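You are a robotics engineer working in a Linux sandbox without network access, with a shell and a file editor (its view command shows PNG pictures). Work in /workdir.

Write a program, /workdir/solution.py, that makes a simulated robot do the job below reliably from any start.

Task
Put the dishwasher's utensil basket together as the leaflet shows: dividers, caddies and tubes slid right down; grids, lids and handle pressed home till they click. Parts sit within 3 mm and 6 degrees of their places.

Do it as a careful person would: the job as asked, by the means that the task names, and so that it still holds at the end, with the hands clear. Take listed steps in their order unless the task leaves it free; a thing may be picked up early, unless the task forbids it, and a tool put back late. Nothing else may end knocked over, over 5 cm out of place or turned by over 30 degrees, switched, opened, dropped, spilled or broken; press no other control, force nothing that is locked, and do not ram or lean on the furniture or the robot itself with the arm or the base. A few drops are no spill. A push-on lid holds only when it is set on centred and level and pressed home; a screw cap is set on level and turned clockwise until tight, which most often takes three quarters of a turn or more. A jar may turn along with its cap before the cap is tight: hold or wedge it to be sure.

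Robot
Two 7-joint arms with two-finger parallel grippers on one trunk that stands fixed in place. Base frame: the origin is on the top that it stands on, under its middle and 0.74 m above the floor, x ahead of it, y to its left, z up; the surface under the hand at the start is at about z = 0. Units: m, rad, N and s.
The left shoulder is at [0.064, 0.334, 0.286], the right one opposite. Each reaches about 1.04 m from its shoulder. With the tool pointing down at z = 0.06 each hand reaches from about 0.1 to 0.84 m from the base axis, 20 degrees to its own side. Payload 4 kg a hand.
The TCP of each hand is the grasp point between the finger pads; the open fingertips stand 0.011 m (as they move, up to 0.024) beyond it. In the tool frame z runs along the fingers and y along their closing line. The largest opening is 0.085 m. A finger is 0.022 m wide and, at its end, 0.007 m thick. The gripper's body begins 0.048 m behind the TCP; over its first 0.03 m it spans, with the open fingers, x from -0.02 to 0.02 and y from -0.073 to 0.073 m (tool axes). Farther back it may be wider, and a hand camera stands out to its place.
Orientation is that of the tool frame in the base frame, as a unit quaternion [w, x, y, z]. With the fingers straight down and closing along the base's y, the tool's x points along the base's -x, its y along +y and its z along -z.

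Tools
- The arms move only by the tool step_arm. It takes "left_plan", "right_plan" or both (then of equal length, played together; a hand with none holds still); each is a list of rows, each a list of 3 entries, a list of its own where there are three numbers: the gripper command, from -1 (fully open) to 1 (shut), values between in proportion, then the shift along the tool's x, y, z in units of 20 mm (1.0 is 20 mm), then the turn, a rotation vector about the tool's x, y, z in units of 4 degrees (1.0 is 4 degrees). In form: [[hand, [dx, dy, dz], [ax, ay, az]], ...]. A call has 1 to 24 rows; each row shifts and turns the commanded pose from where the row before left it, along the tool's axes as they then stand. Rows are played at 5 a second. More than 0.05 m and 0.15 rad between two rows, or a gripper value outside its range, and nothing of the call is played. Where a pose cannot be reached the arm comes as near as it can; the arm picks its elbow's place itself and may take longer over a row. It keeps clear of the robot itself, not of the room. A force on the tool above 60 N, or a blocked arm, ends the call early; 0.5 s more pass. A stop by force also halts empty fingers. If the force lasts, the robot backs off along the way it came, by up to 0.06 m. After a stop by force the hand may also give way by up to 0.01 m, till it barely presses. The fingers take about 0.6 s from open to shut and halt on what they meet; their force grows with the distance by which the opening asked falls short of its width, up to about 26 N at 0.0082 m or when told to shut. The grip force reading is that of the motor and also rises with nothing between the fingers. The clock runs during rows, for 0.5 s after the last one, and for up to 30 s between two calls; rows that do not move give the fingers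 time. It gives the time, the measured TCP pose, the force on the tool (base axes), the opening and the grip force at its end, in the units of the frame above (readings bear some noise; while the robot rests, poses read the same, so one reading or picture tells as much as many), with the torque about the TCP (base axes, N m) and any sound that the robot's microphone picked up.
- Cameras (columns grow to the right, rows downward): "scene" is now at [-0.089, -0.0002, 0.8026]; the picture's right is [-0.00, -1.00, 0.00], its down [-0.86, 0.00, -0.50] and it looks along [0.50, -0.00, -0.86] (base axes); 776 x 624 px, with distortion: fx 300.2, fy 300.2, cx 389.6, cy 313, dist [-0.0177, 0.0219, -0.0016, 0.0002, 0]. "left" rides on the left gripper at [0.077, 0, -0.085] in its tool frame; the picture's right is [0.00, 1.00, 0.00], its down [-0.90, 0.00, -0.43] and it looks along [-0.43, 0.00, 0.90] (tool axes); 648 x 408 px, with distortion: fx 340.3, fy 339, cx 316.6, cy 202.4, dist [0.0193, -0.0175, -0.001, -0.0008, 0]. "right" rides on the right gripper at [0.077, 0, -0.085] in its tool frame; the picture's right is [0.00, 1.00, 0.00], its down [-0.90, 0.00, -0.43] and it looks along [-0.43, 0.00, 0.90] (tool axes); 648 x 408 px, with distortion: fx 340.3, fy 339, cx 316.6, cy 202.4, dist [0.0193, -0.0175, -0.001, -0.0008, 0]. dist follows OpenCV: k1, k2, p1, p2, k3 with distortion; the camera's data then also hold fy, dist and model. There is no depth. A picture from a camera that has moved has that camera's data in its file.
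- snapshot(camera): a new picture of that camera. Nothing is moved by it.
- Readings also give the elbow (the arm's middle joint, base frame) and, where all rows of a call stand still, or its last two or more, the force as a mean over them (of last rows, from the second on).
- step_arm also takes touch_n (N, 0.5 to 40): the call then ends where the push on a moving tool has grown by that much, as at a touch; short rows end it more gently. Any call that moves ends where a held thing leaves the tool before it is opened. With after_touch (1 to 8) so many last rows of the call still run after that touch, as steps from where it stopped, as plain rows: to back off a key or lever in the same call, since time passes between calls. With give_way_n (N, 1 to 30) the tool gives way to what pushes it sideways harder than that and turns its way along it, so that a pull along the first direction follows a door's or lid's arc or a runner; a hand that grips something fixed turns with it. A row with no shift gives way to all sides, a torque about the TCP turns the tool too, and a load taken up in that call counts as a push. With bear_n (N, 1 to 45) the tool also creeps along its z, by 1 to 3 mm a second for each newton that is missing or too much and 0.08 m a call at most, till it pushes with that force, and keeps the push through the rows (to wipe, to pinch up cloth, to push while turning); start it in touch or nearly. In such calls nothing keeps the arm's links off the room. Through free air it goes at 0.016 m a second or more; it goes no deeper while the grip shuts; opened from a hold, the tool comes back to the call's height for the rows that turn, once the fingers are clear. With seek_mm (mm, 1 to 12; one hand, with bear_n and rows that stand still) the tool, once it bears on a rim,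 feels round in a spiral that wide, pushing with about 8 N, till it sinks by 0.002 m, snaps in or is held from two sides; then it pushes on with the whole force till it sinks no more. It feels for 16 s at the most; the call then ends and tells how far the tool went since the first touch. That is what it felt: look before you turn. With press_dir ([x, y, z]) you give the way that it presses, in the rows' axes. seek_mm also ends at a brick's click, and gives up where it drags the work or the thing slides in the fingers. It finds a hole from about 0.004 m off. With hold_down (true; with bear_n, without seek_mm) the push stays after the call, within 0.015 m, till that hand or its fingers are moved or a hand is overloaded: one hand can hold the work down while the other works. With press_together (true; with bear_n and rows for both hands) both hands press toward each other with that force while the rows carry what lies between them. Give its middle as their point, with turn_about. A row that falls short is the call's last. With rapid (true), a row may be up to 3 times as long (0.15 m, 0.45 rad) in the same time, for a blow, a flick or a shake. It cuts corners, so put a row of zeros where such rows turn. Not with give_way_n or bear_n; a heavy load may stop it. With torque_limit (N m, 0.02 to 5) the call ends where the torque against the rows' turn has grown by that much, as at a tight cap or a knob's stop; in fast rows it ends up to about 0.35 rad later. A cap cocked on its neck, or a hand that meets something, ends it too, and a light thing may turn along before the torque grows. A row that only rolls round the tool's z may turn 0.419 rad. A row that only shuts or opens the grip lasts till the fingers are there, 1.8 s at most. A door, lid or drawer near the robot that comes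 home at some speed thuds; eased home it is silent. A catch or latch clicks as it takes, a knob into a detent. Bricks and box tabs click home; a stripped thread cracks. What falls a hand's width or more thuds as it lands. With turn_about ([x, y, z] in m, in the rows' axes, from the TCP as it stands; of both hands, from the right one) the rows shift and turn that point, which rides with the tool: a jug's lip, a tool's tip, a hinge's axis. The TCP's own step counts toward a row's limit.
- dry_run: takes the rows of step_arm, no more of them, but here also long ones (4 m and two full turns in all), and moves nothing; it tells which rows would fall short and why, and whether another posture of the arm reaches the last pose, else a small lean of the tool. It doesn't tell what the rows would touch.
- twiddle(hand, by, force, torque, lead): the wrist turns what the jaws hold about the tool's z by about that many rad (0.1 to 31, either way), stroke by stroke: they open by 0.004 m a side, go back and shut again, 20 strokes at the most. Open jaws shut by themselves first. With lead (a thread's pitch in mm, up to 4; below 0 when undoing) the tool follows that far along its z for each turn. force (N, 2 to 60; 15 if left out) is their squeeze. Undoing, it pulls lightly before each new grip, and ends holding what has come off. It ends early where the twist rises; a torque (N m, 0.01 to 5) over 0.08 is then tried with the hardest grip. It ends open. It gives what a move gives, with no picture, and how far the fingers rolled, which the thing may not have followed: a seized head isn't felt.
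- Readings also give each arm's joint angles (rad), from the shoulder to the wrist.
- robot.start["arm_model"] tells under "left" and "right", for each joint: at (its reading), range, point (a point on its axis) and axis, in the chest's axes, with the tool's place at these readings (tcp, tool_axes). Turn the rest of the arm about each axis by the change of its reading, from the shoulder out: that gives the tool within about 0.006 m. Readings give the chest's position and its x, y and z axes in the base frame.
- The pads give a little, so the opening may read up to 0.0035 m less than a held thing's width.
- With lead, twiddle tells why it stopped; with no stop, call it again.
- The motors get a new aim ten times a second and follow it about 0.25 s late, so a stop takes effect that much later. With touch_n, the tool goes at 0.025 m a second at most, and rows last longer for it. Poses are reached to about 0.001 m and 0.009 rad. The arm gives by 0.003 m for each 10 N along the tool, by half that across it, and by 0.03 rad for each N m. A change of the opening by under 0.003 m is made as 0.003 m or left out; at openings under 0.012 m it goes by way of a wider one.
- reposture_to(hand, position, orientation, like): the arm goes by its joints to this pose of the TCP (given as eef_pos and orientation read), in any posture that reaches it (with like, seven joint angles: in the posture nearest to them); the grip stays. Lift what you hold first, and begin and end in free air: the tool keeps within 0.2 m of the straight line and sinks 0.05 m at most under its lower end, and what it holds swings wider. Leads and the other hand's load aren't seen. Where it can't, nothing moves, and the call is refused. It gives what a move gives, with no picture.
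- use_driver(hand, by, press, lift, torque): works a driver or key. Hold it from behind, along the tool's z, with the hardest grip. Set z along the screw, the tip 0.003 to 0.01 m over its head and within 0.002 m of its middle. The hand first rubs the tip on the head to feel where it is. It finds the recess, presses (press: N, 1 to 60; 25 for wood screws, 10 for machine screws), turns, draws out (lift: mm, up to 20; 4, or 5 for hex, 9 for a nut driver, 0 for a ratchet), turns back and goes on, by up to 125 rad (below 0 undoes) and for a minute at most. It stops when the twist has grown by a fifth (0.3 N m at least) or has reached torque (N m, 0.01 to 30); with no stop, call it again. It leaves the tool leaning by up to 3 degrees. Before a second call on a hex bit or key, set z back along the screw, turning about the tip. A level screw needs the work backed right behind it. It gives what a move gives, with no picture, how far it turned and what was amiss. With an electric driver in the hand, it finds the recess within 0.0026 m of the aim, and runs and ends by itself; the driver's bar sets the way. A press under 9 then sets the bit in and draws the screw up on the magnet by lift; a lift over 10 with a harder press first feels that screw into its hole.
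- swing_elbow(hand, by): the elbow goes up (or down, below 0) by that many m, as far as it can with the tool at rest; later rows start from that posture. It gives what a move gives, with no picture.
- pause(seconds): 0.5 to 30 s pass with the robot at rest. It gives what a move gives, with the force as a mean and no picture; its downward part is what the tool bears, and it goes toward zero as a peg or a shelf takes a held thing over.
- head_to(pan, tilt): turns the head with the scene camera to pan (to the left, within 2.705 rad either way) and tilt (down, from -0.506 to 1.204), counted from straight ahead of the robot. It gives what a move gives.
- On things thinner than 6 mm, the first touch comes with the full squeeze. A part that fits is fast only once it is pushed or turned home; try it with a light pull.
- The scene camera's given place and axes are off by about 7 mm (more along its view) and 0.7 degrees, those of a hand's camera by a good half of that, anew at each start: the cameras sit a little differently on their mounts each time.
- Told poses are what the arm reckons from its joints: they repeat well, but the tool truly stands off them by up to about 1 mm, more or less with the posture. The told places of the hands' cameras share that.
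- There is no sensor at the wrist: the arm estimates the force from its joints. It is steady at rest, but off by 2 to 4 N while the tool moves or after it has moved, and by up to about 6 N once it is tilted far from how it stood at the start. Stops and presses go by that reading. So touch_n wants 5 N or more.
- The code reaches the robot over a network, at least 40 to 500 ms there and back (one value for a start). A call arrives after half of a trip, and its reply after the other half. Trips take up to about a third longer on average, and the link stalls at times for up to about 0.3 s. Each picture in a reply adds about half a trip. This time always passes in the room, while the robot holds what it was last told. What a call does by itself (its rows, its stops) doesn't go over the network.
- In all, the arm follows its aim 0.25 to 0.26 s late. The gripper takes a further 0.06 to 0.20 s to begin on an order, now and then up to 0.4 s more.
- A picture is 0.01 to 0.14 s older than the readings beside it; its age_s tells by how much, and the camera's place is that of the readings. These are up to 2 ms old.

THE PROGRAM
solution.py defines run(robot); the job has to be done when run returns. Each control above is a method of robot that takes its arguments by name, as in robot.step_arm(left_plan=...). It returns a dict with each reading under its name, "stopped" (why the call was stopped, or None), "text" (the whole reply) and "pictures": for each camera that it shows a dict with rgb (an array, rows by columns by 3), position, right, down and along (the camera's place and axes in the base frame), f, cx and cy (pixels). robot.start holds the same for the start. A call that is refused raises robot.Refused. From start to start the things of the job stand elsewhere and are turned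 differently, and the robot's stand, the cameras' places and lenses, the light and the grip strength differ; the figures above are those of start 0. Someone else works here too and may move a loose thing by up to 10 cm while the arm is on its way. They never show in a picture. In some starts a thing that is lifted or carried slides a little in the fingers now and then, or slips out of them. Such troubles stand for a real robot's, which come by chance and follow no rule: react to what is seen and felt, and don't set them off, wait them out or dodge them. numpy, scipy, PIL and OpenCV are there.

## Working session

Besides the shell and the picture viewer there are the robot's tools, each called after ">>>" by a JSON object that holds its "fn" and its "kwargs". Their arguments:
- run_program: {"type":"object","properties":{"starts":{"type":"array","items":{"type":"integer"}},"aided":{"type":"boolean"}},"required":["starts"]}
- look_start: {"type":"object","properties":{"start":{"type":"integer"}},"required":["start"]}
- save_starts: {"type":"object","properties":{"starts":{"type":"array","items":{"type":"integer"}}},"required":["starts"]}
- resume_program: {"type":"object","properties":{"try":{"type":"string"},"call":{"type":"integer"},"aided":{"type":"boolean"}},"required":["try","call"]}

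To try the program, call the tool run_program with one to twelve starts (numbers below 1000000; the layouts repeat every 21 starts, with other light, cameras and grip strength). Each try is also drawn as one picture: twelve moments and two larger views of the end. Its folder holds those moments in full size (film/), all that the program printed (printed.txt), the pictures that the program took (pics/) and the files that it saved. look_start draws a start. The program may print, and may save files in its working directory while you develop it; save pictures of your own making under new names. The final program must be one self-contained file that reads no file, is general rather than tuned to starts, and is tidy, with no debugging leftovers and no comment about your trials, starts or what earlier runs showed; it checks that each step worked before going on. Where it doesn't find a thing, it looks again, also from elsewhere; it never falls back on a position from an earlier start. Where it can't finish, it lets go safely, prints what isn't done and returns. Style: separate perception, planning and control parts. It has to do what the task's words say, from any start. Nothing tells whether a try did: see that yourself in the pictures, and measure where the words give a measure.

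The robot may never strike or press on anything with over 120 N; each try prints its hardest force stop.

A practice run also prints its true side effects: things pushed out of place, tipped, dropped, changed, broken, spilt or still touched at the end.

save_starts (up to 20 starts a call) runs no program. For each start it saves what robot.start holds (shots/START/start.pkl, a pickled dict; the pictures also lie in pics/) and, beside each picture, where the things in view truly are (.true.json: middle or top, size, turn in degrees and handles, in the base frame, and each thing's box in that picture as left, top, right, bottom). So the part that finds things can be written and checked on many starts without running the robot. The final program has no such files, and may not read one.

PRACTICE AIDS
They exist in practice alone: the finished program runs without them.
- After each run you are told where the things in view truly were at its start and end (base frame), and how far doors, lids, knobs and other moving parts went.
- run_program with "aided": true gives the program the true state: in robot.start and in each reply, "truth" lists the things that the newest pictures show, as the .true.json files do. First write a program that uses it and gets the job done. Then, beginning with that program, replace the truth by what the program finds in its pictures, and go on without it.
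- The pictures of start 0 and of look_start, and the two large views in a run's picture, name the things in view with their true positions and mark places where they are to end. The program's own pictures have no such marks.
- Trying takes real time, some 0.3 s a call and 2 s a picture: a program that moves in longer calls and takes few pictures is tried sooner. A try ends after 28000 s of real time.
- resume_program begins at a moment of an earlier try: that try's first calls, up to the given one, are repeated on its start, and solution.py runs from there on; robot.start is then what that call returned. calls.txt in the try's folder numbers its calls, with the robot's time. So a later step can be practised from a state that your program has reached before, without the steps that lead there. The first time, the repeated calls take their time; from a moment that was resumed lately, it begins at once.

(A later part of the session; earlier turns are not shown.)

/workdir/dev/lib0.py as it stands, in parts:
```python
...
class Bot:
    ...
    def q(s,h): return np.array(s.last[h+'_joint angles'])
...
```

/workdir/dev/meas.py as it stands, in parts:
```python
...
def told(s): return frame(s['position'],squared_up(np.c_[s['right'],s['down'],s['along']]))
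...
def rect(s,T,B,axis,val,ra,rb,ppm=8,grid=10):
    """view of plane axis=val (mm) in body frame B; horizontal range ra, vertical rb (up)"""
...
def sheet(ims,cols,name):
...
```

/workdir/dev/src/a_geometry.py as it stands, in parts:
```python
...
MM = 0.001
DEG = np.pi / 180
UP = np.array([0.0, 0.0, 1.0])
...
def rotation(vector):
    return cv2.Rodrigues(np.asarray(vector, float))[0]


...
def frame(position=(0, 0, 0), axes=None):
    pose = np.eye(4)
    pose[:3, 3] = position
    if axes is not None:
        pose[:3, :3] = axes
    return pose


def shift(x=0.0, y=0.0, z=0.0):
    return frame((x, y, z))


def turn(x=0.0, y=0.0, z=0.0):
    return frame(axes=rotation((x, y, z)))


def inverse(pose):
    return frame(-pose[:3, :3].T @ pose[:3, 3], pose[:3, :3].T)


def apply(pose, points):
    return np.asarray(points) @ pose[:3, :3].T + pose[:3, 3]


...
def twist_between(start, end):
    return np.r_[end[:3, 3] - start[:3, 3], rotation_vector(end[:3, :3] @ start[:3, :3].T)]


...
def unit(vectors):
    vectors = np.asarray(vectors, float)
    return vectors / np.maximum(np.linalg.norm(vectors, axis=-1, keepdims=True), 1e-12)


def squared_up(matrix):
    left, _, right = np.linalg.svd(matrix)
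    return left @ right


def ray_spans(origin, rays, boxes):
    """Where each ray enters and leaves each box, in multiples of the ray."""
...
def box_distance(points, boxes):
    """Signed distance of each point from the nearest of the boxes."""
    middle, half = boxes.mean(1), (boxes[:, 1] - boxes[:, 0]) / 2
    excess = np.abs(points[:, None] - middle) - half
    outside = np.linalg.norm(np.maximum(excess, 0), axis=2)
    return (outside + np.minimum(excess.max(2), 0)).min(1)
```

View /workdir/view/a.png

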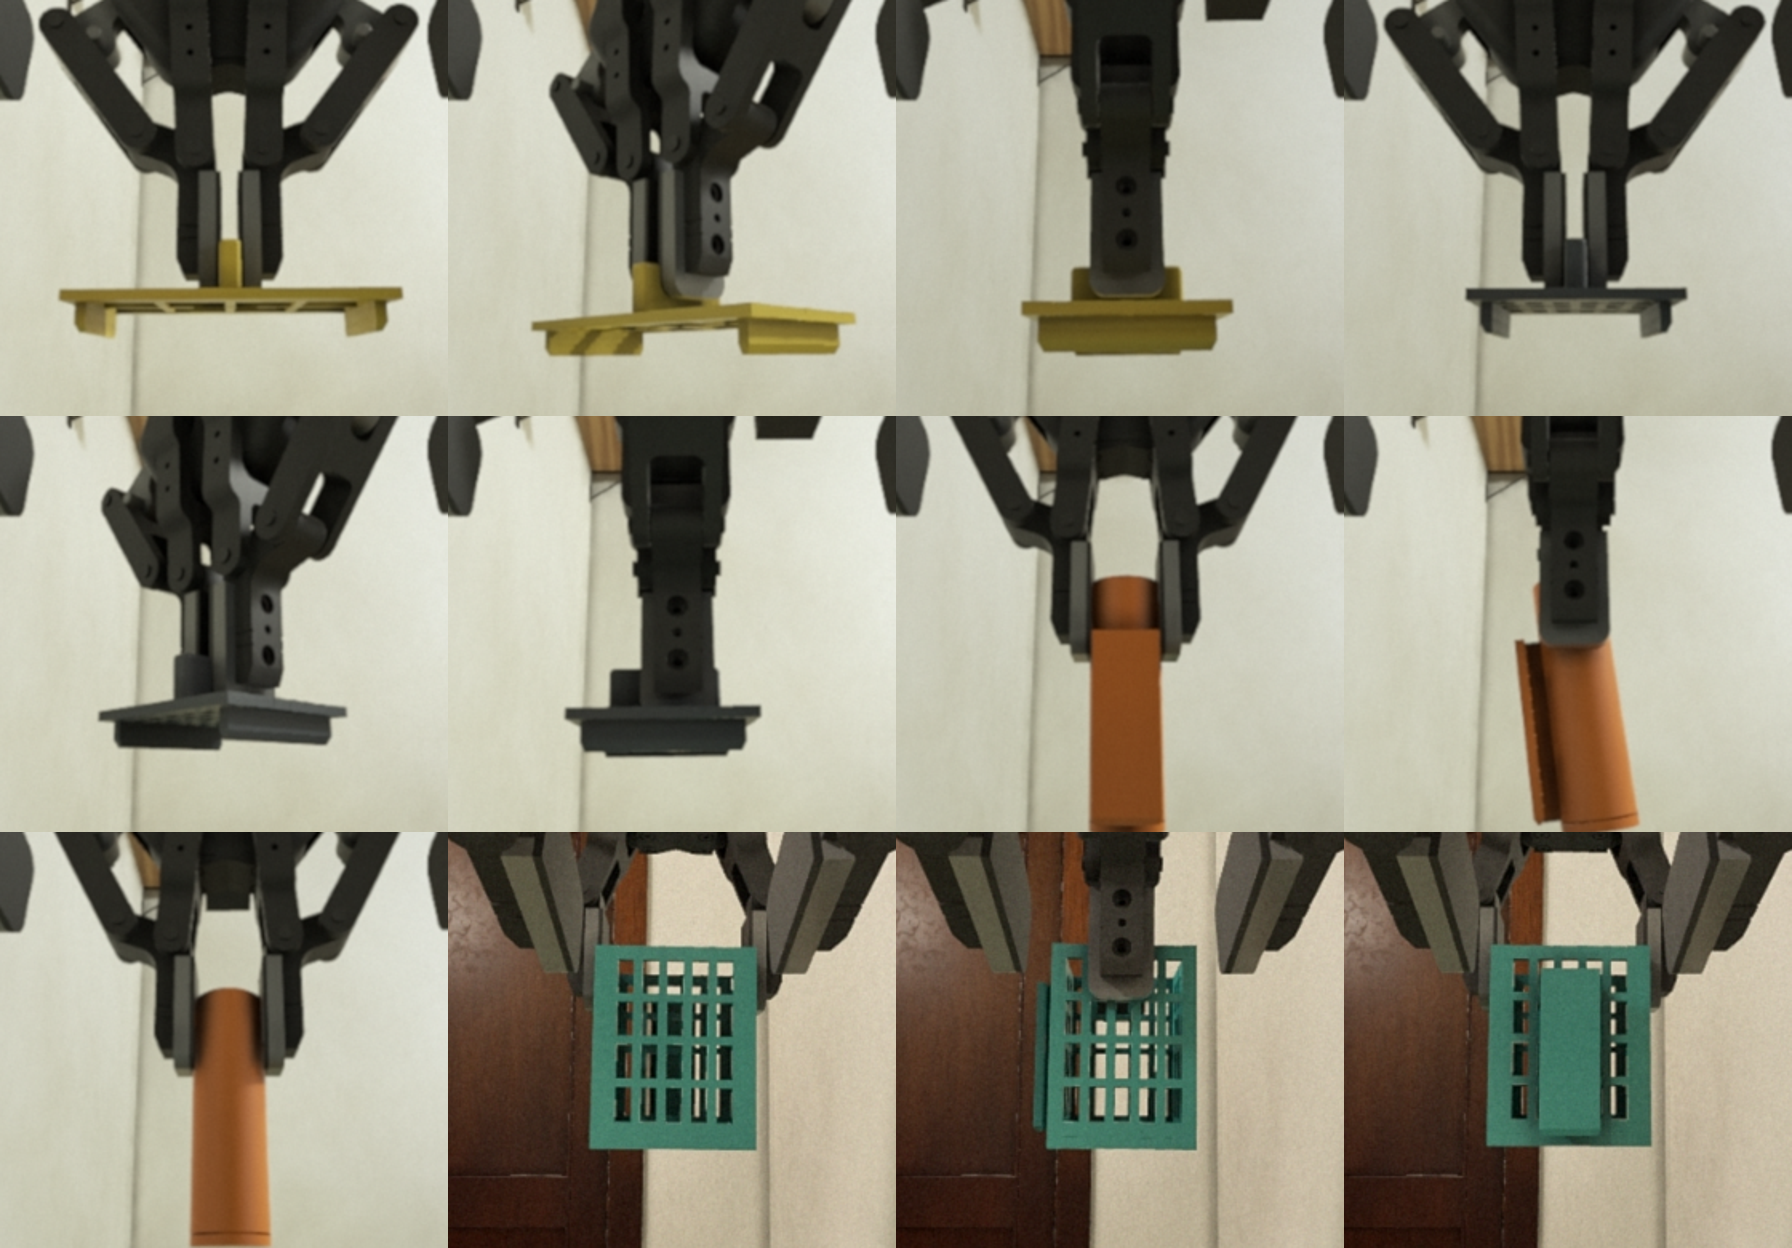

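View /workdir/view/b.png

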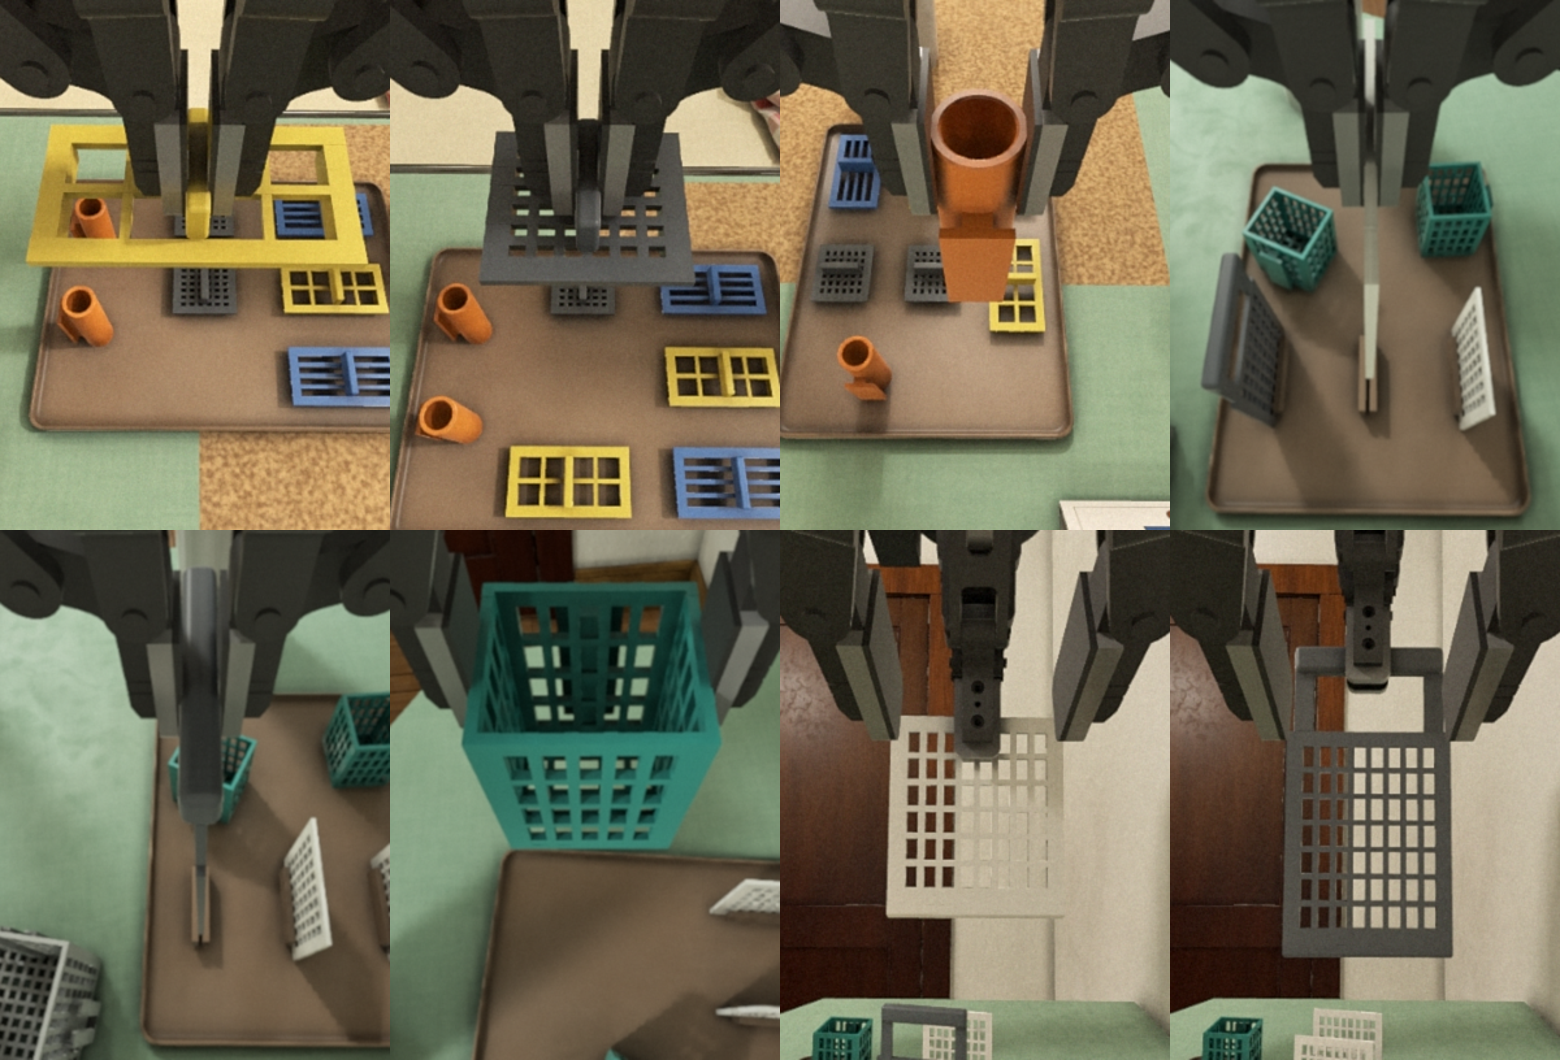

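```bash
cd /workdir/dev; cat > src/b_shapes.py <<'E'
from a_geometry import *  #DEV


# ======================================================================
# Shapes of the things (mm; each stands on z = 0 of its own frame)
# ======================================================================

def block(x, y, z):
    """A box from three (low, high) spans; a single number spans both ways."""
    spans = [sorted(span) if np.ndim(span) else (-span, span) for span in (x, y, z)]
    return np.array(spans, float).T * MM


def holes(count, pitch, width, middle=0.0):
    centres = middle + (np.arange(count) - (count - 1) / 2) * pitch
    return [((centre - width / 2) * MM, (centre + width / 2) * MM) for centre in centres]


def perforated(plate, **holes_by_axis):
    """The bars that are left of a plate with rows and columns of holes."""
    bars = []
    for name, openings in holes_by_axis.items():
        axis = "xyz".index(name)
        stops = [plate[0, axis], *np.ravel(openings), plate[1, axis]]
        for low, high in zip(stops[::2], stops[1::2]):
            bars.append(plate.copy())
            bars[-1][:, axis] = low, high
    return bars


def box_edges(boxes, spacing):
    """Points on the convex edges of a union of boxes: places, directions, face normals."""
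    boxes = np.round(boxes, 6)
    cuts = [np.unique(boxes[:, :, axis]) for axis in range(3)]
    filled = np.zeros([len(cut) + 1 for cut in cuts], bool)
    for box in boxes:
        filled[tuple(slice(*np.searchsorted(cuts[a], box[:, a]) + 1) for a in range(3))] = True
    points, directions, normals = [], [], []
    axes = np.eye(3)
    for along, first, second in ((0, 1, 2), (1, 2, 0), (2, 0, 1)):
        cells = filled.transpose(first, second, along)
        around = {(1, 1): cells[:-1, :-1], (1, -1): cells[:-1, 1:],
                  (-1, 1): cells[1:, :-1], (-1, -1): cells[1:, 1:]}
        alone = sum(cell.astype(int) for cell in around.values()) == 1
        for (out_first, out_second), cell in around.items():
            change = np.diff((cell & alone).astype(int), axis=2)
            for (i, j, start), (_, _, end) in zip(np.argwhere(change > 0), np.argwhere(change < 0)):
                low, high = cuts[along][start], cuts[along][end]
                if high - low < 2.5 * MM:
                    continue
                count = max(1, int((high - low) / spacing))
                for place in low + (np.arange(count) + 0.5) * (high - low) / count:
                    points.append(axes[along] * place + axes[first] * cuts[first][i]
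                                  + axes[second] * cuts[second][j])
                    directions.append(axes[along])
                    normals.append((axes[first] * out_first, axes[second] * out_second))
    return np.array(points), np.array(directions), np.array(normals)


def box_faces(boxes, spacing):
    """Points on the outer faces of a union of boxes, with their normals."""
    points, normals = [], []
    for box in boxes:
        counts = np.maximum(1, np.round((box[1] - box[0]) / spacing)).astype(int)
        ticks = [box[0, a] + (np.arange(n) + 0.5) * (box[1, a] - box[0, a]) / n
                 for a, n in enumerate(counts)]
        for axis in range(3):
            for side in (0, 1):
                grid = np.meshgrid(*(box[side, a] if a == axis else ticks[a] for a in range(3)))
                points.append(np.stack(grid, -1).reshape(-1, 3))
                normals.append(np.tile(np.eye(3)[axis] * (2 * side - 1), (len(points[-1]), 1)))
    points, normals = np.concatenate(points), np.concatenate(normals)
    outer = box_distance(points + 0.2 * MM * normals, boxes) > 0
    return points[outer], normals[outer]


class Shape:
    """A rigid thing: `hull` has its plates without their holes, `bars` with them."""

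    def __init__(self, name, colour, plain, plates=(), spacing=4 * MM):
        self.name, self.colour = name, colour
        self.hull = np.array([*plain, *(plate for plate, _ in plates)])
        self.bars = np.array([*plain, *(bar for plate, pattern in plates
                                        for bar in perforated(plate, **pattern))])
        self.points, self.directions, self.normals = box_edges(self.bars, spacing)
        outward = 0.3 * MM * self.normals
        self.main = np.all([box_distance(self.points + outward[:, k] - outward[:, 1 - k], self.hull) > 0
                            for k in (0, 1)], axis=0)
        self.smooth = np.zeros(len(self.points), bool)
        self.face_points, self.face_normals = box_faces(self.bars, 1.5 * spacing)
        self.measure()

    def measure(self):
        self.bounds = np.array([self.hull[:, 0].min(0), self.hull[:, 1].max(0)])
        self.middle = self.bounds.mean(0)
        self.radius = np.linalg.norm(self.bounds[1] - self.middle)
        self.outline = self.points[self.main]

    def add_pipe(self, outer, inner, height, facets=48):
        """Adds an upright pipe about the z axis."""
        step = 2 * np.pi / facets
        ring = lambda angle: np.array([np.cos(angle), np.sin(angle), 0.0])
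        edges, faces = [], []
        for k in range(facets):
            out, along = ring(k * step), ring(k * step + np.pi / 2)
            sides = ring((k - 0.5) * step), ring((k + 0.5) * step)
            edges += [(out * outer + UP * z, UP, sides, True) for z in np.arange(4 * MM, height, 4 * MM)]
            if k % 2 == 0:
                edges += [(out * outer + UP * height, along, (out, UP), False),
                          (out * inner + UP * height, along, (-out, UP), False),
                          (out * outer, along, (out, -UP), False)]
            if k % 4 == 0:
                faces += [(out * outer + UP * z, out) for z in np.arange(4 * MM, height, 6 * MM)]
                faces += [(out * (outer + inner) / 2 + UP * height, UP)]
        for name, added in zip(("points", "directions", "normals", "smooth"), zip(*edges)):
            setattr(self, name, np.concatenate([getattr(self, name), added]))
        for name, added in zip(("face_points", "face_normals"), zip(*faces)):
            setattr(self, name, np.concatenate([getattr(self, name), added]))
        self.main = np.r_[self.main, np.ones(len(edges), bool)]
        core = [block(*(0.985 * outer / MM * ring(angle)[:2]), (0, height / MM))
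                for angle in np.radians([15, 30, 45, 60, 75])]
        self.hull, self.bars = np.concatenate([self.hull, core]), np.concatenate([self.bars, core])
        self.measure()
        return self


def basket_shape():
    rows = holes(6, 15, 11.5, 52)
    plates = [(block(102, 45, (0, 3)), dict(x=holes(22, 9, 5.5), y=holes(9, 9.33, 5.8)))]
    plain = []
    for side in (-1, 1):
        plates.append((block(102, (42 * side, 45 * side), (0, 100)), dict(x=holes(22, 9, 5.5), z=rows)))
        plates.append((block((99 * side, 102 * side), 45, (0, 100)), dict(y=holes(9, 8.4, 5.2), z=rows)))
        for slot in (-52, 0, 52):
            plain.append(block((slot - 5, slot + 5), (42 * side, 45 * side), (0, 100)))
            plain += [block((slot + 2 * k, slot + 5 * k), (38 * side, 42 * side), (0, 100)) for k in (-1, 1)]
        plain.append(block((99 * side, 102 * side), 13, (0, 60)))
        plain.append(block((52 * side - 13, 52 * side + 13), (-45, -42), (0, 60)))
        for k in (-1, 1):
            plain.append(block((102 * side, 109 * side), (10.5 * k, 13.5 * k), (0, 60)))
            plain.append(block((106 * side, 109 * side), (4.2 * k, 13.5 * k), (0, 60)))
            plain.append(block((52 * side + 10.5 * k, 52 * side + 13.5 * k), (-52, -45), (0, 60)))
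            plain.append(block((52 * side + 4.2 * k, 52 * side + 13.5 * k), (-52, -49), (0, 60)))
    return Shape("basket", "grey", plain, plates, spacing=6 * MM)


def divider_shape():
    plate = block(1.5, 41.5, (0, 96)), dict(y=holes(8, 8.6, 5.3), z=holes(6, 12.4, 9.3, 51))
    return Shape("divider", "white", [], [plate])


def handle_shape():
    plate = block(1.5, 41.5, (0, 112)), dict(y=holes(8, 8.75, 5.5), z=holes(7, 13.1, 9.7, 59))
    posts = [block(3, (28.5 * side, 38.5 * side), (112, 140)) for side in (-1, 1)]
    return Shape("handle", "dark", [*posts, block(5, 38.5, (140, 156))], [plate])


def caddy_shape():
    rows = holes(4, 15, 11.5, 35.5)
    plates = [(block(25, 28, (0, 3)), dict(x=holes(5, 8.8, 5.4), y=holes(5, 10, 6.2)))]
    for side in (-1, 1):
        plates.append((block(25, (25 * side, 28 * side), (0, 70)), dict(x=holes(5, 8.8, 5.4), z=rows)))
        plates.append((block((22 * side, 25 * side), 28, (0, 70)), dict(y=holes(5, 8.8, 5.4), z=rows)))
    rail = [block((-29, -25), 4, (7, 57)), block((-32, -29), 10, (7, 57))]
    return Shape("caddy", "teal", rail, plates)


def tube_shape():
    rail = [block((-16, -11), 4, (4, 54)), block((-19, -16), 10, (4, 54))]
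    return Shape("tube", "orange", rail).add_pipe(12 * MM, 9 * MM, 80 * MM)


def cover_shape(name, colour, half_x, half_y, pattern):
    """A grid or lid: a plate with a fin on top and two skirts below."""
    skirts = [block(half_x - 3.5, ((half_y - 6.5) * side, (half_y - 3.5) * side), (0, 7)) for side in (-1, 1)]
    plate = block(half_x, half_y, (7, 10)), pattern
    return Shape(name, colour, [*skirts, block(17, 3, (10, 26))], [plate], spacing=3 * MM)


BASKET = basket_shape()
DIVIDER = divider_shape()
HANDLE = handle_shape()
CADDY = caddy_shape()
TUBE = tube_shape()
SPOON_GRID = cover_shape("spoon grid", "yellow", 23.5, 45, dict(x=holes(2, 18.5, 16), y=holes(4, 19.5, 17)))
FORK_GRID = cover_shape("fork grid", "blue", 23.5, 45, dict(x=holes(4, 9, 5.5), y=holes(1, 0, 76)))
LID = cover_shape("caddy lid", "dark", 25, 28, dict(x=holes(6, 6.5, 3.3), y=holes(6, 7.3, 4)))
E
cat > src/c_vision.py <<'E'
from b_shapes import *  #DEV


# ======================================================================
# Perception: pictures and model fitting
# ======================================================================

class Body:
    """A shape at a pose."""

    def __init__(self, shape, pose):
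        self.shape, self.pose = shape, pose

    @property
    def middle(self):
        return apply(self.pose, self.shape.middle)


class View:
    """One picture, with its camera and the robot parts that hide some of it."""

    def __init__(self, picture, mount=np.eye(4), blinds=()):
        self.rgb = np.ascontiguousarray(picture["rgb"])
        axes = squared_up(np.column_stack([picture[key] for key in ("right", "down", "along")]))
        self.told = frame(picture["position"], axes)
        self.pose = self.told @ mount
        self.focal = np.array([picture["f"], picture.get("fy", picture["f"])])
        self.centre = np.array([picture["cx"], picture["cy"]])
        self.distortion = np.array(picture.get("dist", np.zeros(5)), float)
        self.size = np.array(self.rgb.shape[1::-1])
        self.blinds = list(blinds)
        self.tones = cv2.GaussianBlur(np.log(self.rgb.astype(np.float32) + 25), (0, 0), 0.7)
        self.cache = {}

    def project(self, points):
        local = (points - self.pose[:3, 3]) @ self.pose[:3, :3]
        depth = np.maximum(local[..., 2], 1e-3)
        x, y = (np.clip(local[..., k] / depth, -1.6, 1.6) for k in (0, 1))
        k1, k2, p1, p2, k3 = self.distortion
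        r = x * x + y * y
        radial = 1 + r * (k1 + r * (k2 + r * k3))
        bent = np.stack([x * radial + 2 * p1 * x * y + p2 * (r + 2 * x * x),
                         y * radial + p1 * (r + 2 * y * y) + 2 * p2 * x * y], -1)
        return bent * self.focal + self.centre

    def slopes(self, points):
        """Change of each point's pixel with its place: N x 2 x 3."""
        axes = self.pose[:3, :3]
        local = (points - self.pose[:3, 3]) @ axes
        depth = local[:, 2, None, None]
        return self.focal[:, None] * (axes.T[:2] - local[:, :2, None] / depth * axes[:, 2]) / depth

    def covers(self, points, margin=3):
        pixels = self.project(points)
        ahead = (points - self.pose[:3, 3]) @ self.pose[:3, 2] > 0.02
        return ahead & np.all((pixels > margin) & (pixels < self.size - 1 - margin), axis=-1)

    def pixel_size(self, point):
        return np.linalg.norm(point - self.pose[:3, 3]) / self.focal[0]

    def likeness(self, colour):
        """How much each pixel looks like this colour, 0 to 1."""
        return np.full(self.rgb.shape[:2], 0.5, np.float32)

    def guide(self, colour, blur):
        """Blurred edge directions (two channels) and colour likeness, for searching."""
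        if "edges" not in self.cache:
            dx, dy = (cv2.Sobel(self.tones, cv2.CV_32F, *order, scale=1 / 8) for order in ((1, 0), (0, 1)))
            xx, yy, xy = (dx * dx).sum(2), (dy * dy).sum(2), (dx * dy).sum(2)
            self.cache["edges"] = np.dstack([xx - yy, 2 * xy]) / (xx + yy + 0.07 ** 2)[..., None]
        blur = round(2 * blur) / 2
        if (colour, blur) not in self.cache:
            stack = np.dstack([self.cache["edges"], self.likeness(colour)])
            self.cache[colour, blur] = cv2.GaussianBlur(stack, (0, 0), max(blur, 0.5))
        return self.cache[colour, blur]


def sample(image, pixels):
    pixels = pixels.astype(np.float32)
    return cv2.remap(image, pixels[..., 0], pixels[..., 1], cv2.INTER_LINEAR,
                     borderMode=cv2.BORDER_REPLICATE)


def hidden_by(boxes, eye, points, slack):
    """Which points lie more than `slack` behind a box, as seen from the eye."""
    rays = points - eye
    enter, leave = ray_spans(eye, rays, boxes)
    limit = 1 - slack / np.linalg.norm(rays, axis=1, keepdims=True)
    return np.any((enter < leave - 1e-4) & (enter < limit) & (leave > 0), axis=1)


def in_sight(view, body, points, others):
    """Which of the body's own points (in its frame) the view shows."""
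    placed = apply(body.pose, points)
    seen = view.covers(placed)
    eye = view.pose[:3, 3]
    blockers = [(body.pose, body.shape.hull, 8 * MM), (body.pose, body.shape.bars, 0.4 * MM)]
    blockers += [(other.pose, other.shape.hull, 0.8 * MM) for other in others if other is not body]
    blockers += [(pose, boxes, 0.0) for pose, boxes in view.blinds]
    for pose, boxes, slack in blockers:
        if seen.any():
            into = inverse(pose)
            seen[seen] = ~hidden_by(boxes, apply(into, eye), apply(into, placed[seen]), slack)
    return seen


def thinned(indices, most):
    return indices if len(indices) <= most else np.sort(np.random.default_rng(0).choice(indices, most, False))


class Edges:
    """The edges of a body that one view should show."""

    def __init__(self, view, body, others=(), main_only=False, most=900):
        shape = body.shape
        sight = unit(apply(inverse(body.pose), view.pose[:3, 3]) - shape.points)
        facing = np.einsum("nkj,nj->nk", shape.normals, sight)
        contour = (facing.max(1) > 0) & (facing.min(1) <= 0)
        crease = (facing.min(1) > 0) & shape.main & ~shape.smooth
        across = np.abs((sight * shape.directions).sum(1)) < 0.93
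        wanted = (contour | crease) & across & (shape.main | (not main_only))
        picked = thinned(np.flatnonzero(wanted), 3 * most)
        picked = picked[in_sight(view, body, shape.points[picked], others)]
        self.index = thinned(picked, most)
        self.view, self.body = view, body
        self.contour = contour[self.index]
        self.main = shape.main[self.index]
        self.locate()

    def __len__(self):
        return len(self.index)

    def locate(self, pose=None):
        """Places, pixels and outward picture normals of the edge points."""
        pose = self.body.pose if pose is None else pose
        shape, axes = self.body.shape, pose[:3, :3]
        self.places = apply(pose, shape.points[self.index])
        self.pixels = self.view.project(self.places)
        self.slopes = self.view.slopes(self.places)
        along = unit(np.einsum("nij,nj->ni", self.slopes, shape.directions[self.index] @ axes.T))
        outward = np.einsum("nij,nj->ni", self.slopes, shape.normals[self.index].sum(1) @ axes.T)
        across = along[:, ::-1] * (1, -1)
        self.across = across * np.where((across * outward).sum(1) < 0, -1, 1)[:, None]

    def match(self, reach):
        """Offset (pixels, outward) of the picture's edge from each point; nan where none."""
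        if not len(self):
            return np.zeros(0)
        steps = np.arange(-reach - 2, reach + 2.01, 0.5)
        line = self.pixels[:, None] + self.across[:, None] * steps[:, None]
        along = self.across[:, None, ::-1] * (1.2, -1.2)
        profile = sum(sample(self.view.tones, line + k * along) for k in (-1, 0, 1)) / 3
        strength = np.linalg.norm(profile[:, 2:] - profile[:, :-2], axis=2)
        left, mid, right = strength[:, 1:-3], strength[:, 2:-2], strength[:, 3:-1]
        likeness = sample(self.view.likeness(self.body.shape.colour), line)
        falling = (likeness[:, :-6] - likeness[:, 6:]) * self.contour[:, None]
        steps = steps[3:-3]
        merit = (mid >= left) * (mid > right) * (mid > 0.022) * mid / (mid + 0.08)
        merit = merit * np.clip(0.6 + 2 * falling, 0, 1) * np.exp(-0.5 * (steps / reach) ** 2)
        rows, best = np.arange(len(self)), merit.argmax(1)
        left, mid, right = left[rows, best], mid[rows, best], right[rows, best]
        offsets = steps[best] + 0.25 * (right - left) / np.maximum(2 * mid - left - right, 1e-6)
        return np.where(merit[rows, best] > 0.05, offsets, np.nan)


def face_places(view, body, others=(), most=200):
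    shape = body.shape
    sight = unit(apply(inverse(body.pose), view.pose[:3, 3]) - shape.face_points)
    picked = thinned(np.flatnonzero((sight * shape.face_normals).sum(1) > 0.15), 3 * most)
    picked = thinned(picked[in_sight(view, body, shape.face_points[picked], others)], most)
    return apply(body.pose, shape.face_points[picked])


class Play:
    """The freedom of a pose in a fit: a twist about a frame, and its likely size."""

    def __init__(self, about, spread):
        self.about, self.spread, self.twist = about, np.asarray(spread, float), np.zeros(6)

    def motion(self):
        return self.about @ frame(self.twist[:3], rotation(self.twist[3:])) @ inverse(self.about)


def twist_rows(about, places, pulls):
    axes = about[:3, :3]
    return np.hstack([pulls @ axes, np.cross(places - about[:3, 3], pulls) @ axes])


def fit(views, plays, others=(), view_spread=None, mount_spread=None, reaches=(3, 2, 1.5), main_only=False):
    """Moves the bodies (keys of `plays`) onto the edges in the views.

    With `view_spread` (one per view) the cameras may move too, and with `mount_spread`
    all of them by one common twist, which is returned as a pose.
    """
    starts = {item: item.pose for item in (*plays, *views)}
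    own = [Play(np.eye(4), spread) for spread in view_spread or ()]
    mount = [Play(np.eye(4), mount_spread)] if mount_spread is not None else []
    unknowns = [*plays.values(), *own, *mount]
    column = {play: slice(6 * k, 6 * k + 6) for k, play in enumerate(unknowns)}
    stiffness = np.concatenate([play.spread for play in unknowns]) ** -2.0
    for reach in reaches:
        seen = [(k, Edges(view, body, [*others, *plays], main_only))
                for k, view in enumerate(views) for body in plays]
        found = [(k, edges, edges.pixels + edges.across * edges.match(reach)[:, None]) for k, edges in seen]
        for _ in range(4):
            normal = np.diag(stiffness)
            load = -stiffness * np.concatenate([play.twist for play in unknowns])
            for k, edges, targets in found:
                good = ~np.isnan(targets[:, 0])
                if good.sum() < 4:
                    continue
                misses = ((targets - edges.pixels) * edges.across).sum(1)[good]
                pulls = np.einsum("ni,nij->nj", edges.across, edges.slopes)[good]
                rows = np.zeros((len(misses), len(stiffness)))
                play = plays[edges.body]
                rows[:, column[play]] = twist_rows(play.about, edges.places[good], pulls)
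                for camera_play in own[k:k + 1] + mount:
                    rows[:, column[camera_play]] = -twist_rows(edges.view.pose, edges.places[good], pulls)
                weights = 4 / (1 + len(misses) / 80) / (1 + (misses / (0.4 * reach)) ** 2)
                normal += rows.T @ (rows * weights[:, None])
                load += rows.T @ (misses * weights)
            step = np.linalg.solve(normal, load)
            for play in unknowns:
                play.twist = play.twist + step[column[play]]
            for body, play in plays.items():
                body.pose = play.motion() @ starts[body]
            for k, view in enumerate(views):
                view.pose = starts[view]
                for camera_play in mount + own[k:k + 1]:
                    view.pose = view.pose @ camera_play.motion()
            for _, edges, _ in found:
                edges.locate()
    return mount[0].motion() if mount else None


def agreement(views, body, others=(), main_only=False):
    """Share of the body's edges in sight that the pictures confirm, and their number."""
    offsets = np.concatenate([Edges(view, body, others, main_only).match(2.0) for view in views])
    return (float(np.nan_to_num(np.exp(-offsets ** 2 / 1.2)).mean()) if len(offsets) else 0.0), len(offsets)


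def search(views, body, poses, shifts, step, others=(), main_only=True):
    """Scores each of the poses at each of the shifts, which lie `step` apart."""
    scores = np.zeros((len(poses), len(shifts)))
    shifts = np.asarray(shifts, np.float32)
    others = [other for other in others if other is not body]
    for view in views:
        blur = 0.45 * step / view.pixel_size(body.middle)
        guide = view.guide(body.shape.colour, blur)
        likeness = np.ascontiguousarray(guide[..., 2])
        for row, pose in zip(scores, poses):
            trial = Body(body.shape, pose)
            edges = Edges(view, trial, others, main_only, most=160)
            faces = face_places(view, trial, others, most=80)
            if len(edges) < 10 or not len(faces):
                continue
            moved = edges.pixels[:, None] + shifts @ edges.slopes.transpose(0, 2, 1)
            nx, ny = edges.across.T
            along = sample(guide, moved)
            line = (nx * nx - ny * ny) @ along[..., 0] + (2 * nx * ny) @ along[..., 1]
            rim = edges.across[:, None] * (1 + blur)
            contrast = edges.contour @ (sample(likeness, moved - rim) - sample(likeness, moved + rim))
            filled = sample(likeness, view.project(faces)[:, None] + shifts @ view.slopes(faces).transpose(0, 2, 1))
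            row += (line + contrast) / (len(edges) + 20) + 0.5 * filled.mean(0)
    return scores / len(views)


def lattice_of(step, *half_spans):
    """All shifts, `step` apart, within the half spans along x, y and z."""
    ticks = [step * np.arange(-round(span / step), round(span / step) + 1) for span in half_spans]
    return np.stack(np.meshgrid(*ticks, indexing="ij"), -1).reshape(-1, len(ticks))
E
cat > dv.py <<'E'
import sys,pickle,time; sys.path.insert(0,'/workdir/dev/src')
from c_vision import *
from PIL import Image
from meas import sheet, rect
np.set_printoptions(suppress=True,linewidth=160,precision=2)
def quatR(q): return Rotation.from_quat([q[1],q[2],q[3],q[0]]).as_matrix()
def tool(s): return frame(s['eef_pos'],quatR(s['orientation']))
def blinds0(s):
    w=s['opening']/2/MM; tip=24-13*(s['opening']/0.085)**2
    bx=[]
    for k in (-1,1):
        bx+= [block(12,(k*(w-0.5),k*(w+15)),(tip-38,tip+1)), block(21,(k*max(w-20,3),k*72),(-60,tip-36))]
    return [(tool(s),np.array(bx))]
def draw(view,bodies,others=(),sc=3,crop=True,main_only=False,reach=2):
    im=cv2.resize(view.rgb,None,fx=sc,fy=sc,interpolation=cv2.INTER_CUBIC); allp=[]
    for b in bodies:
        e=Edges(view,b,[*others,*bodies],main_only,most=3000); o=e.match(reach); allp.append(e.pixels)
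        for p,n,d in zip(e.pixels,e.across,o):
            t=n[::-1]*(1,-1)*0.8
            col=(0,0,255) if np.isnan(d) else (0,255,0) if abs(d)<0.6 else (255,0,0)
            cv2.line(im,tuple(np.round(((p-t+.5)*sc-.5)*16).astype(int)),tuple(np.round(((p+t+.5)*sc-.5)*16).astype(int)),col,1,cv2.LINE_AA,4)
    allp=np.concatenate(allp) if allp else []
    if crop and len(allp):
        lo=np.maximum((allp.min(0)-12)*sc,0).astype(int); hi=((allp.max(0)+12)*sc).astype(int); im=im[lo[1]:hi[1],lo[0]:hi[0]]
    return np.ascontiguousarray(im[::-1,::-1])
def tw(a,b): 
    t=twist_between(a,b); return np.r_[t[:3]/MM,t[3:]/DEG]
E
cat > cal1.py <<'E'
from dv import *
B0=shift(0.424,0.058,0)@turn(z=-107*DEG)@shift(0,0.0035,0)
print(len(BASKET.points),BASKET.main.sum(),len(BASKET.bars),len(BASKET.hull))
out={}
for run,ids,hand in (('004',list(range(0,11))+[12,13,15,16],'left'),('005',range(6),'right')):
    sh=pickle.load(open(f'/workdir/runs/{run}_start0/shots.pkl','rb'))
    views=[View(sh[i],blinds=blinds0(sh[i])) for i in ids]
    b=Body(BASKET,B0); t0=time.time()
    sh3=lattice_of(1.5*MM,7.5*MM,7.5*MM,7.5*MM); tot=0
    for v in views:
        tot=tot+search([v],b,[B0],-sh3@v.pose[:3,:3].T,1.5*MM)[0]
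    best=sh3[tot.argmax()]; print(best/MM,tot.max()/len(views),time.time()-t0)
    for v in views: v.pose=v.pose@frame(best)
    M=fit(views,{b:Play(B0,[.003,.003,.0005,.0005,.0005,.02])},view_spread=[[.0004]*3+[.001]*3]*len(views),mount_spread=[.003]*3+[.01]*3,reaches=(3,3,2,1.5,1.5))
    M=frame(best)@M
    print(tw(np.eye(4),M),tw(B0,b.pose),time.time()-t0)
    for v in views: print(tw(v.told@M,v.pose),agreement([v],b))
    out[hand]=(M,b.pose,dict(zip(ids,[v.pose for v in views])))
    if hand=='left': sheet([draw(views[9],[b],sc=3)],1,'../view/a.png')
pickle.dump(out,open('cal1.pkl','wb'))
E
python3 cal1.py
```

```text
5152 1082 165 43
[ 3.  -1.5  4.5] 0.6289639139981041 0.6365771293640137
[ 1.81 -2.16  3.9  -0.12  0.2   0.26] [-0.38  0.15  0.3  -0.03  0.01 -0.45] 1.4818120002746582
[ 0.23  0.16  0.1   0.03  0.   -0.01] (0.7912417982827897, 900)
[ 0.64  0.14  0.16  0.01 -0.01 -0.  ] (0.7602684864510785, 900)
[ 0.67  0.7   0.03  0.06 -0.06 -0.01] (0.7518210954128641, 900)
[ 0.02  0.65  0.04  0.07 -0.02  0.01] (0.7637160021984137, 900)
[-0.52 -1.11  0.16 -0.07  0.04 -0.01] (0.5875823954173277, 900)
[-0.34  0.77 -0.19  0.02  0.02 -0.  ] (0.6045771950225995, 900)
[-0.32 -1.52 -0.19 -0.05  0.04 -0.01] (0.6373773266008901, 900)
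[ 0.34  0.07  0.06  0.04 -0.04 -0.  ] (0.6447593401182748, 900)
[-0.83  0.34  0.07  0.01  0.02  0.02] (0.41373162173510963, 900)
[ 0.    0.23 -0.22  0.07  0.   -0.03] (0.6849411562022261, 900)
[ 0.05  0.09 -0.09  0.01 -0.   -0.01] (0.6731440833706784, 900)
[-0.05  0.01 -0.09 -0.01  0.02  0.01] (0.7145036149156868, 900)
[-0.06 -0.25  0.07 -0.   -0.01  0.01] (0.6999532009479813, 900)
[-0.03 -0.2   0.08 -0.01 -0.01  0.02] (0.6557400581383178, 747)
[ 0.21 -0.08 -0.2  -0.02 -0.07 -0.  ] (0.7320027119513239, 900)
[0.  0.  4.5] 0.6763249888022328 0.19251632690429688
[ 1.28  0.99  3.97  0.25 -0.34 -0.38] [-0.39  0.58 -0.04  0.01 -0.02 -0.49] 0.5028519630432129
[-0.04  0.08 -0.07 -0.    0.01  0.01] (0.8021258259646437, 900)
[ 0.08 -0.05 -0.05 -0.02 -0.01  0.  ] (0.7822934946602907, 900)
[-0.03 -0.02 -0.    0.01  0.01 -0.  ] (0.8257638309882585, 900)
[-0.04  0.02  0.02 -0.    0.02 -0.01] (0.8145726312437965, 900)
[ 0.08  0.    0.16 -0.01  0.02 -0.01] (0.7559574392872713, 900)
[-0.05 -0.04 -0.03 -0.02  0.02  0.01] (0.8024773504036996, 900)
```

View /workdir/view/a.png

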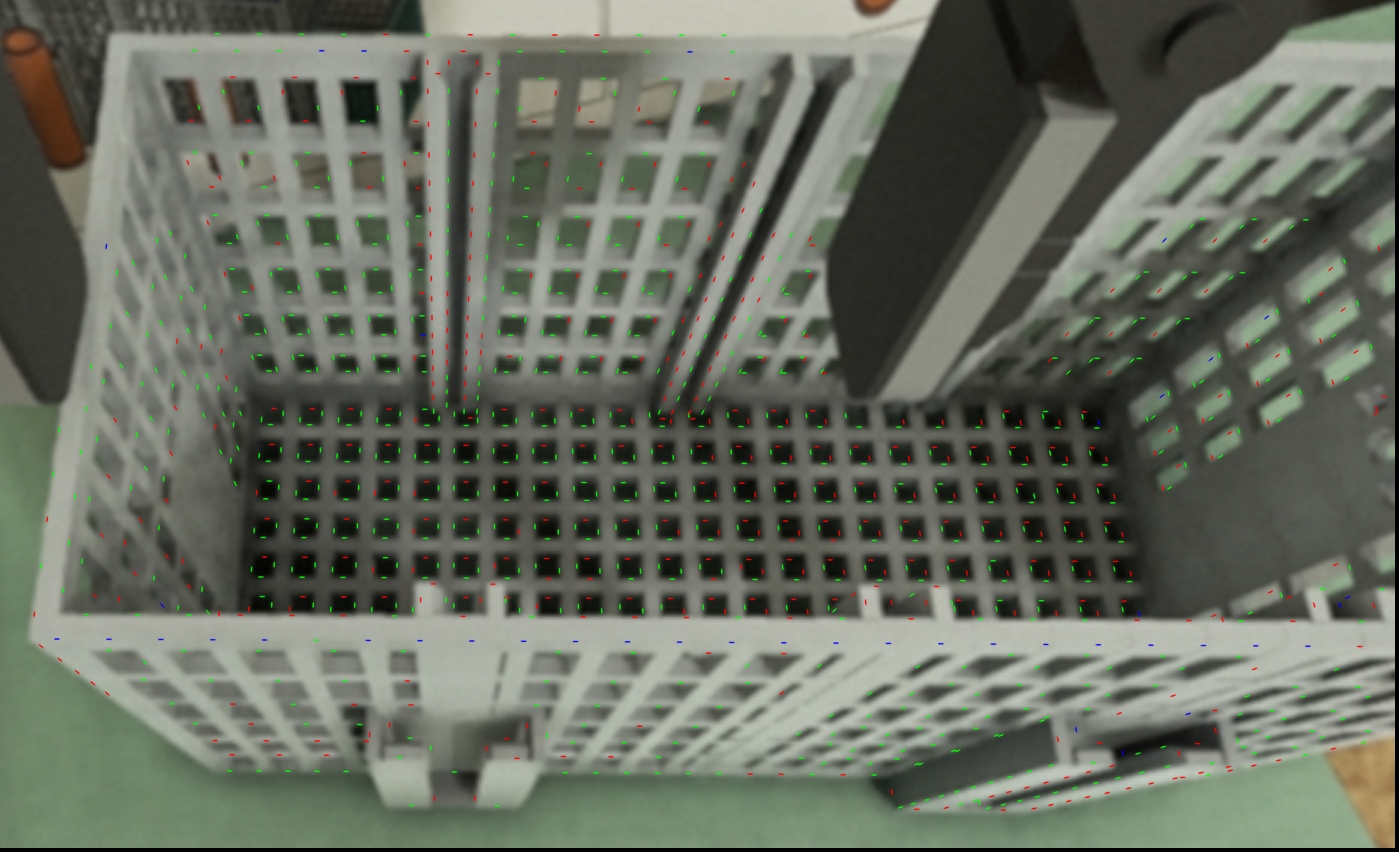

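```bash
cd /workdir/dev; cat > ov0.py <<'E'
from dv import *
C=pickle.load(open('cal1.pkl','rb'))
sh=pickle.load(open('/workdir/runs/005_start0/shots.pkl','rb'))
s4=pickle.load(open('/workdir/runs/004_start0/shots.pkl','rb'))
from meas import told
V=lambda s:(s,told(s)@C[s['cam']][0])
def T(y,z,yaw): return shift(0.43,y,z)@turn(z=yaw*DEG)
ims=[rect(*V(sh[11]),T(-0.04,0.33,-90),0,11,(-5,75),(-42,90),5,20),
rect(*V(sh[13]),T(-0.04,0.33,-180),1,-8,(-100,30),(-42,90),5,20),
rect(*V(sh[25]),T(-0.05,0.35,-90),0,-11,(-5,75),(-42,90),5,20),
rect(*V(sh[45]),T(0.06,0.36,90),0,-11,(-5,75),(-42,90),5,20),
]
def P(x,y): return shift(x,y,0.004)@turn(z=-90*DEG)
ims+=[rect(*V(s4[41]),P(0.36,-0.28),2,10,(-30,30),(-32,32),6,20),rect(*V(sh[7]),P(0.37,-0.202),2,10,(-27,27),(-5,48),7,20),rect(*V(s4[47]),P(0.245,-0.202),2,10,(-27,27),(-5,48),7,20),rect(*V(sh[11]),T(-0.04,0.33,-90),0,-20,(10,55),(-42,-15),11,10)]
sheet(ims,4,'../view/a.png')
E
python3 ov0.py
```

```text
(no output)
```

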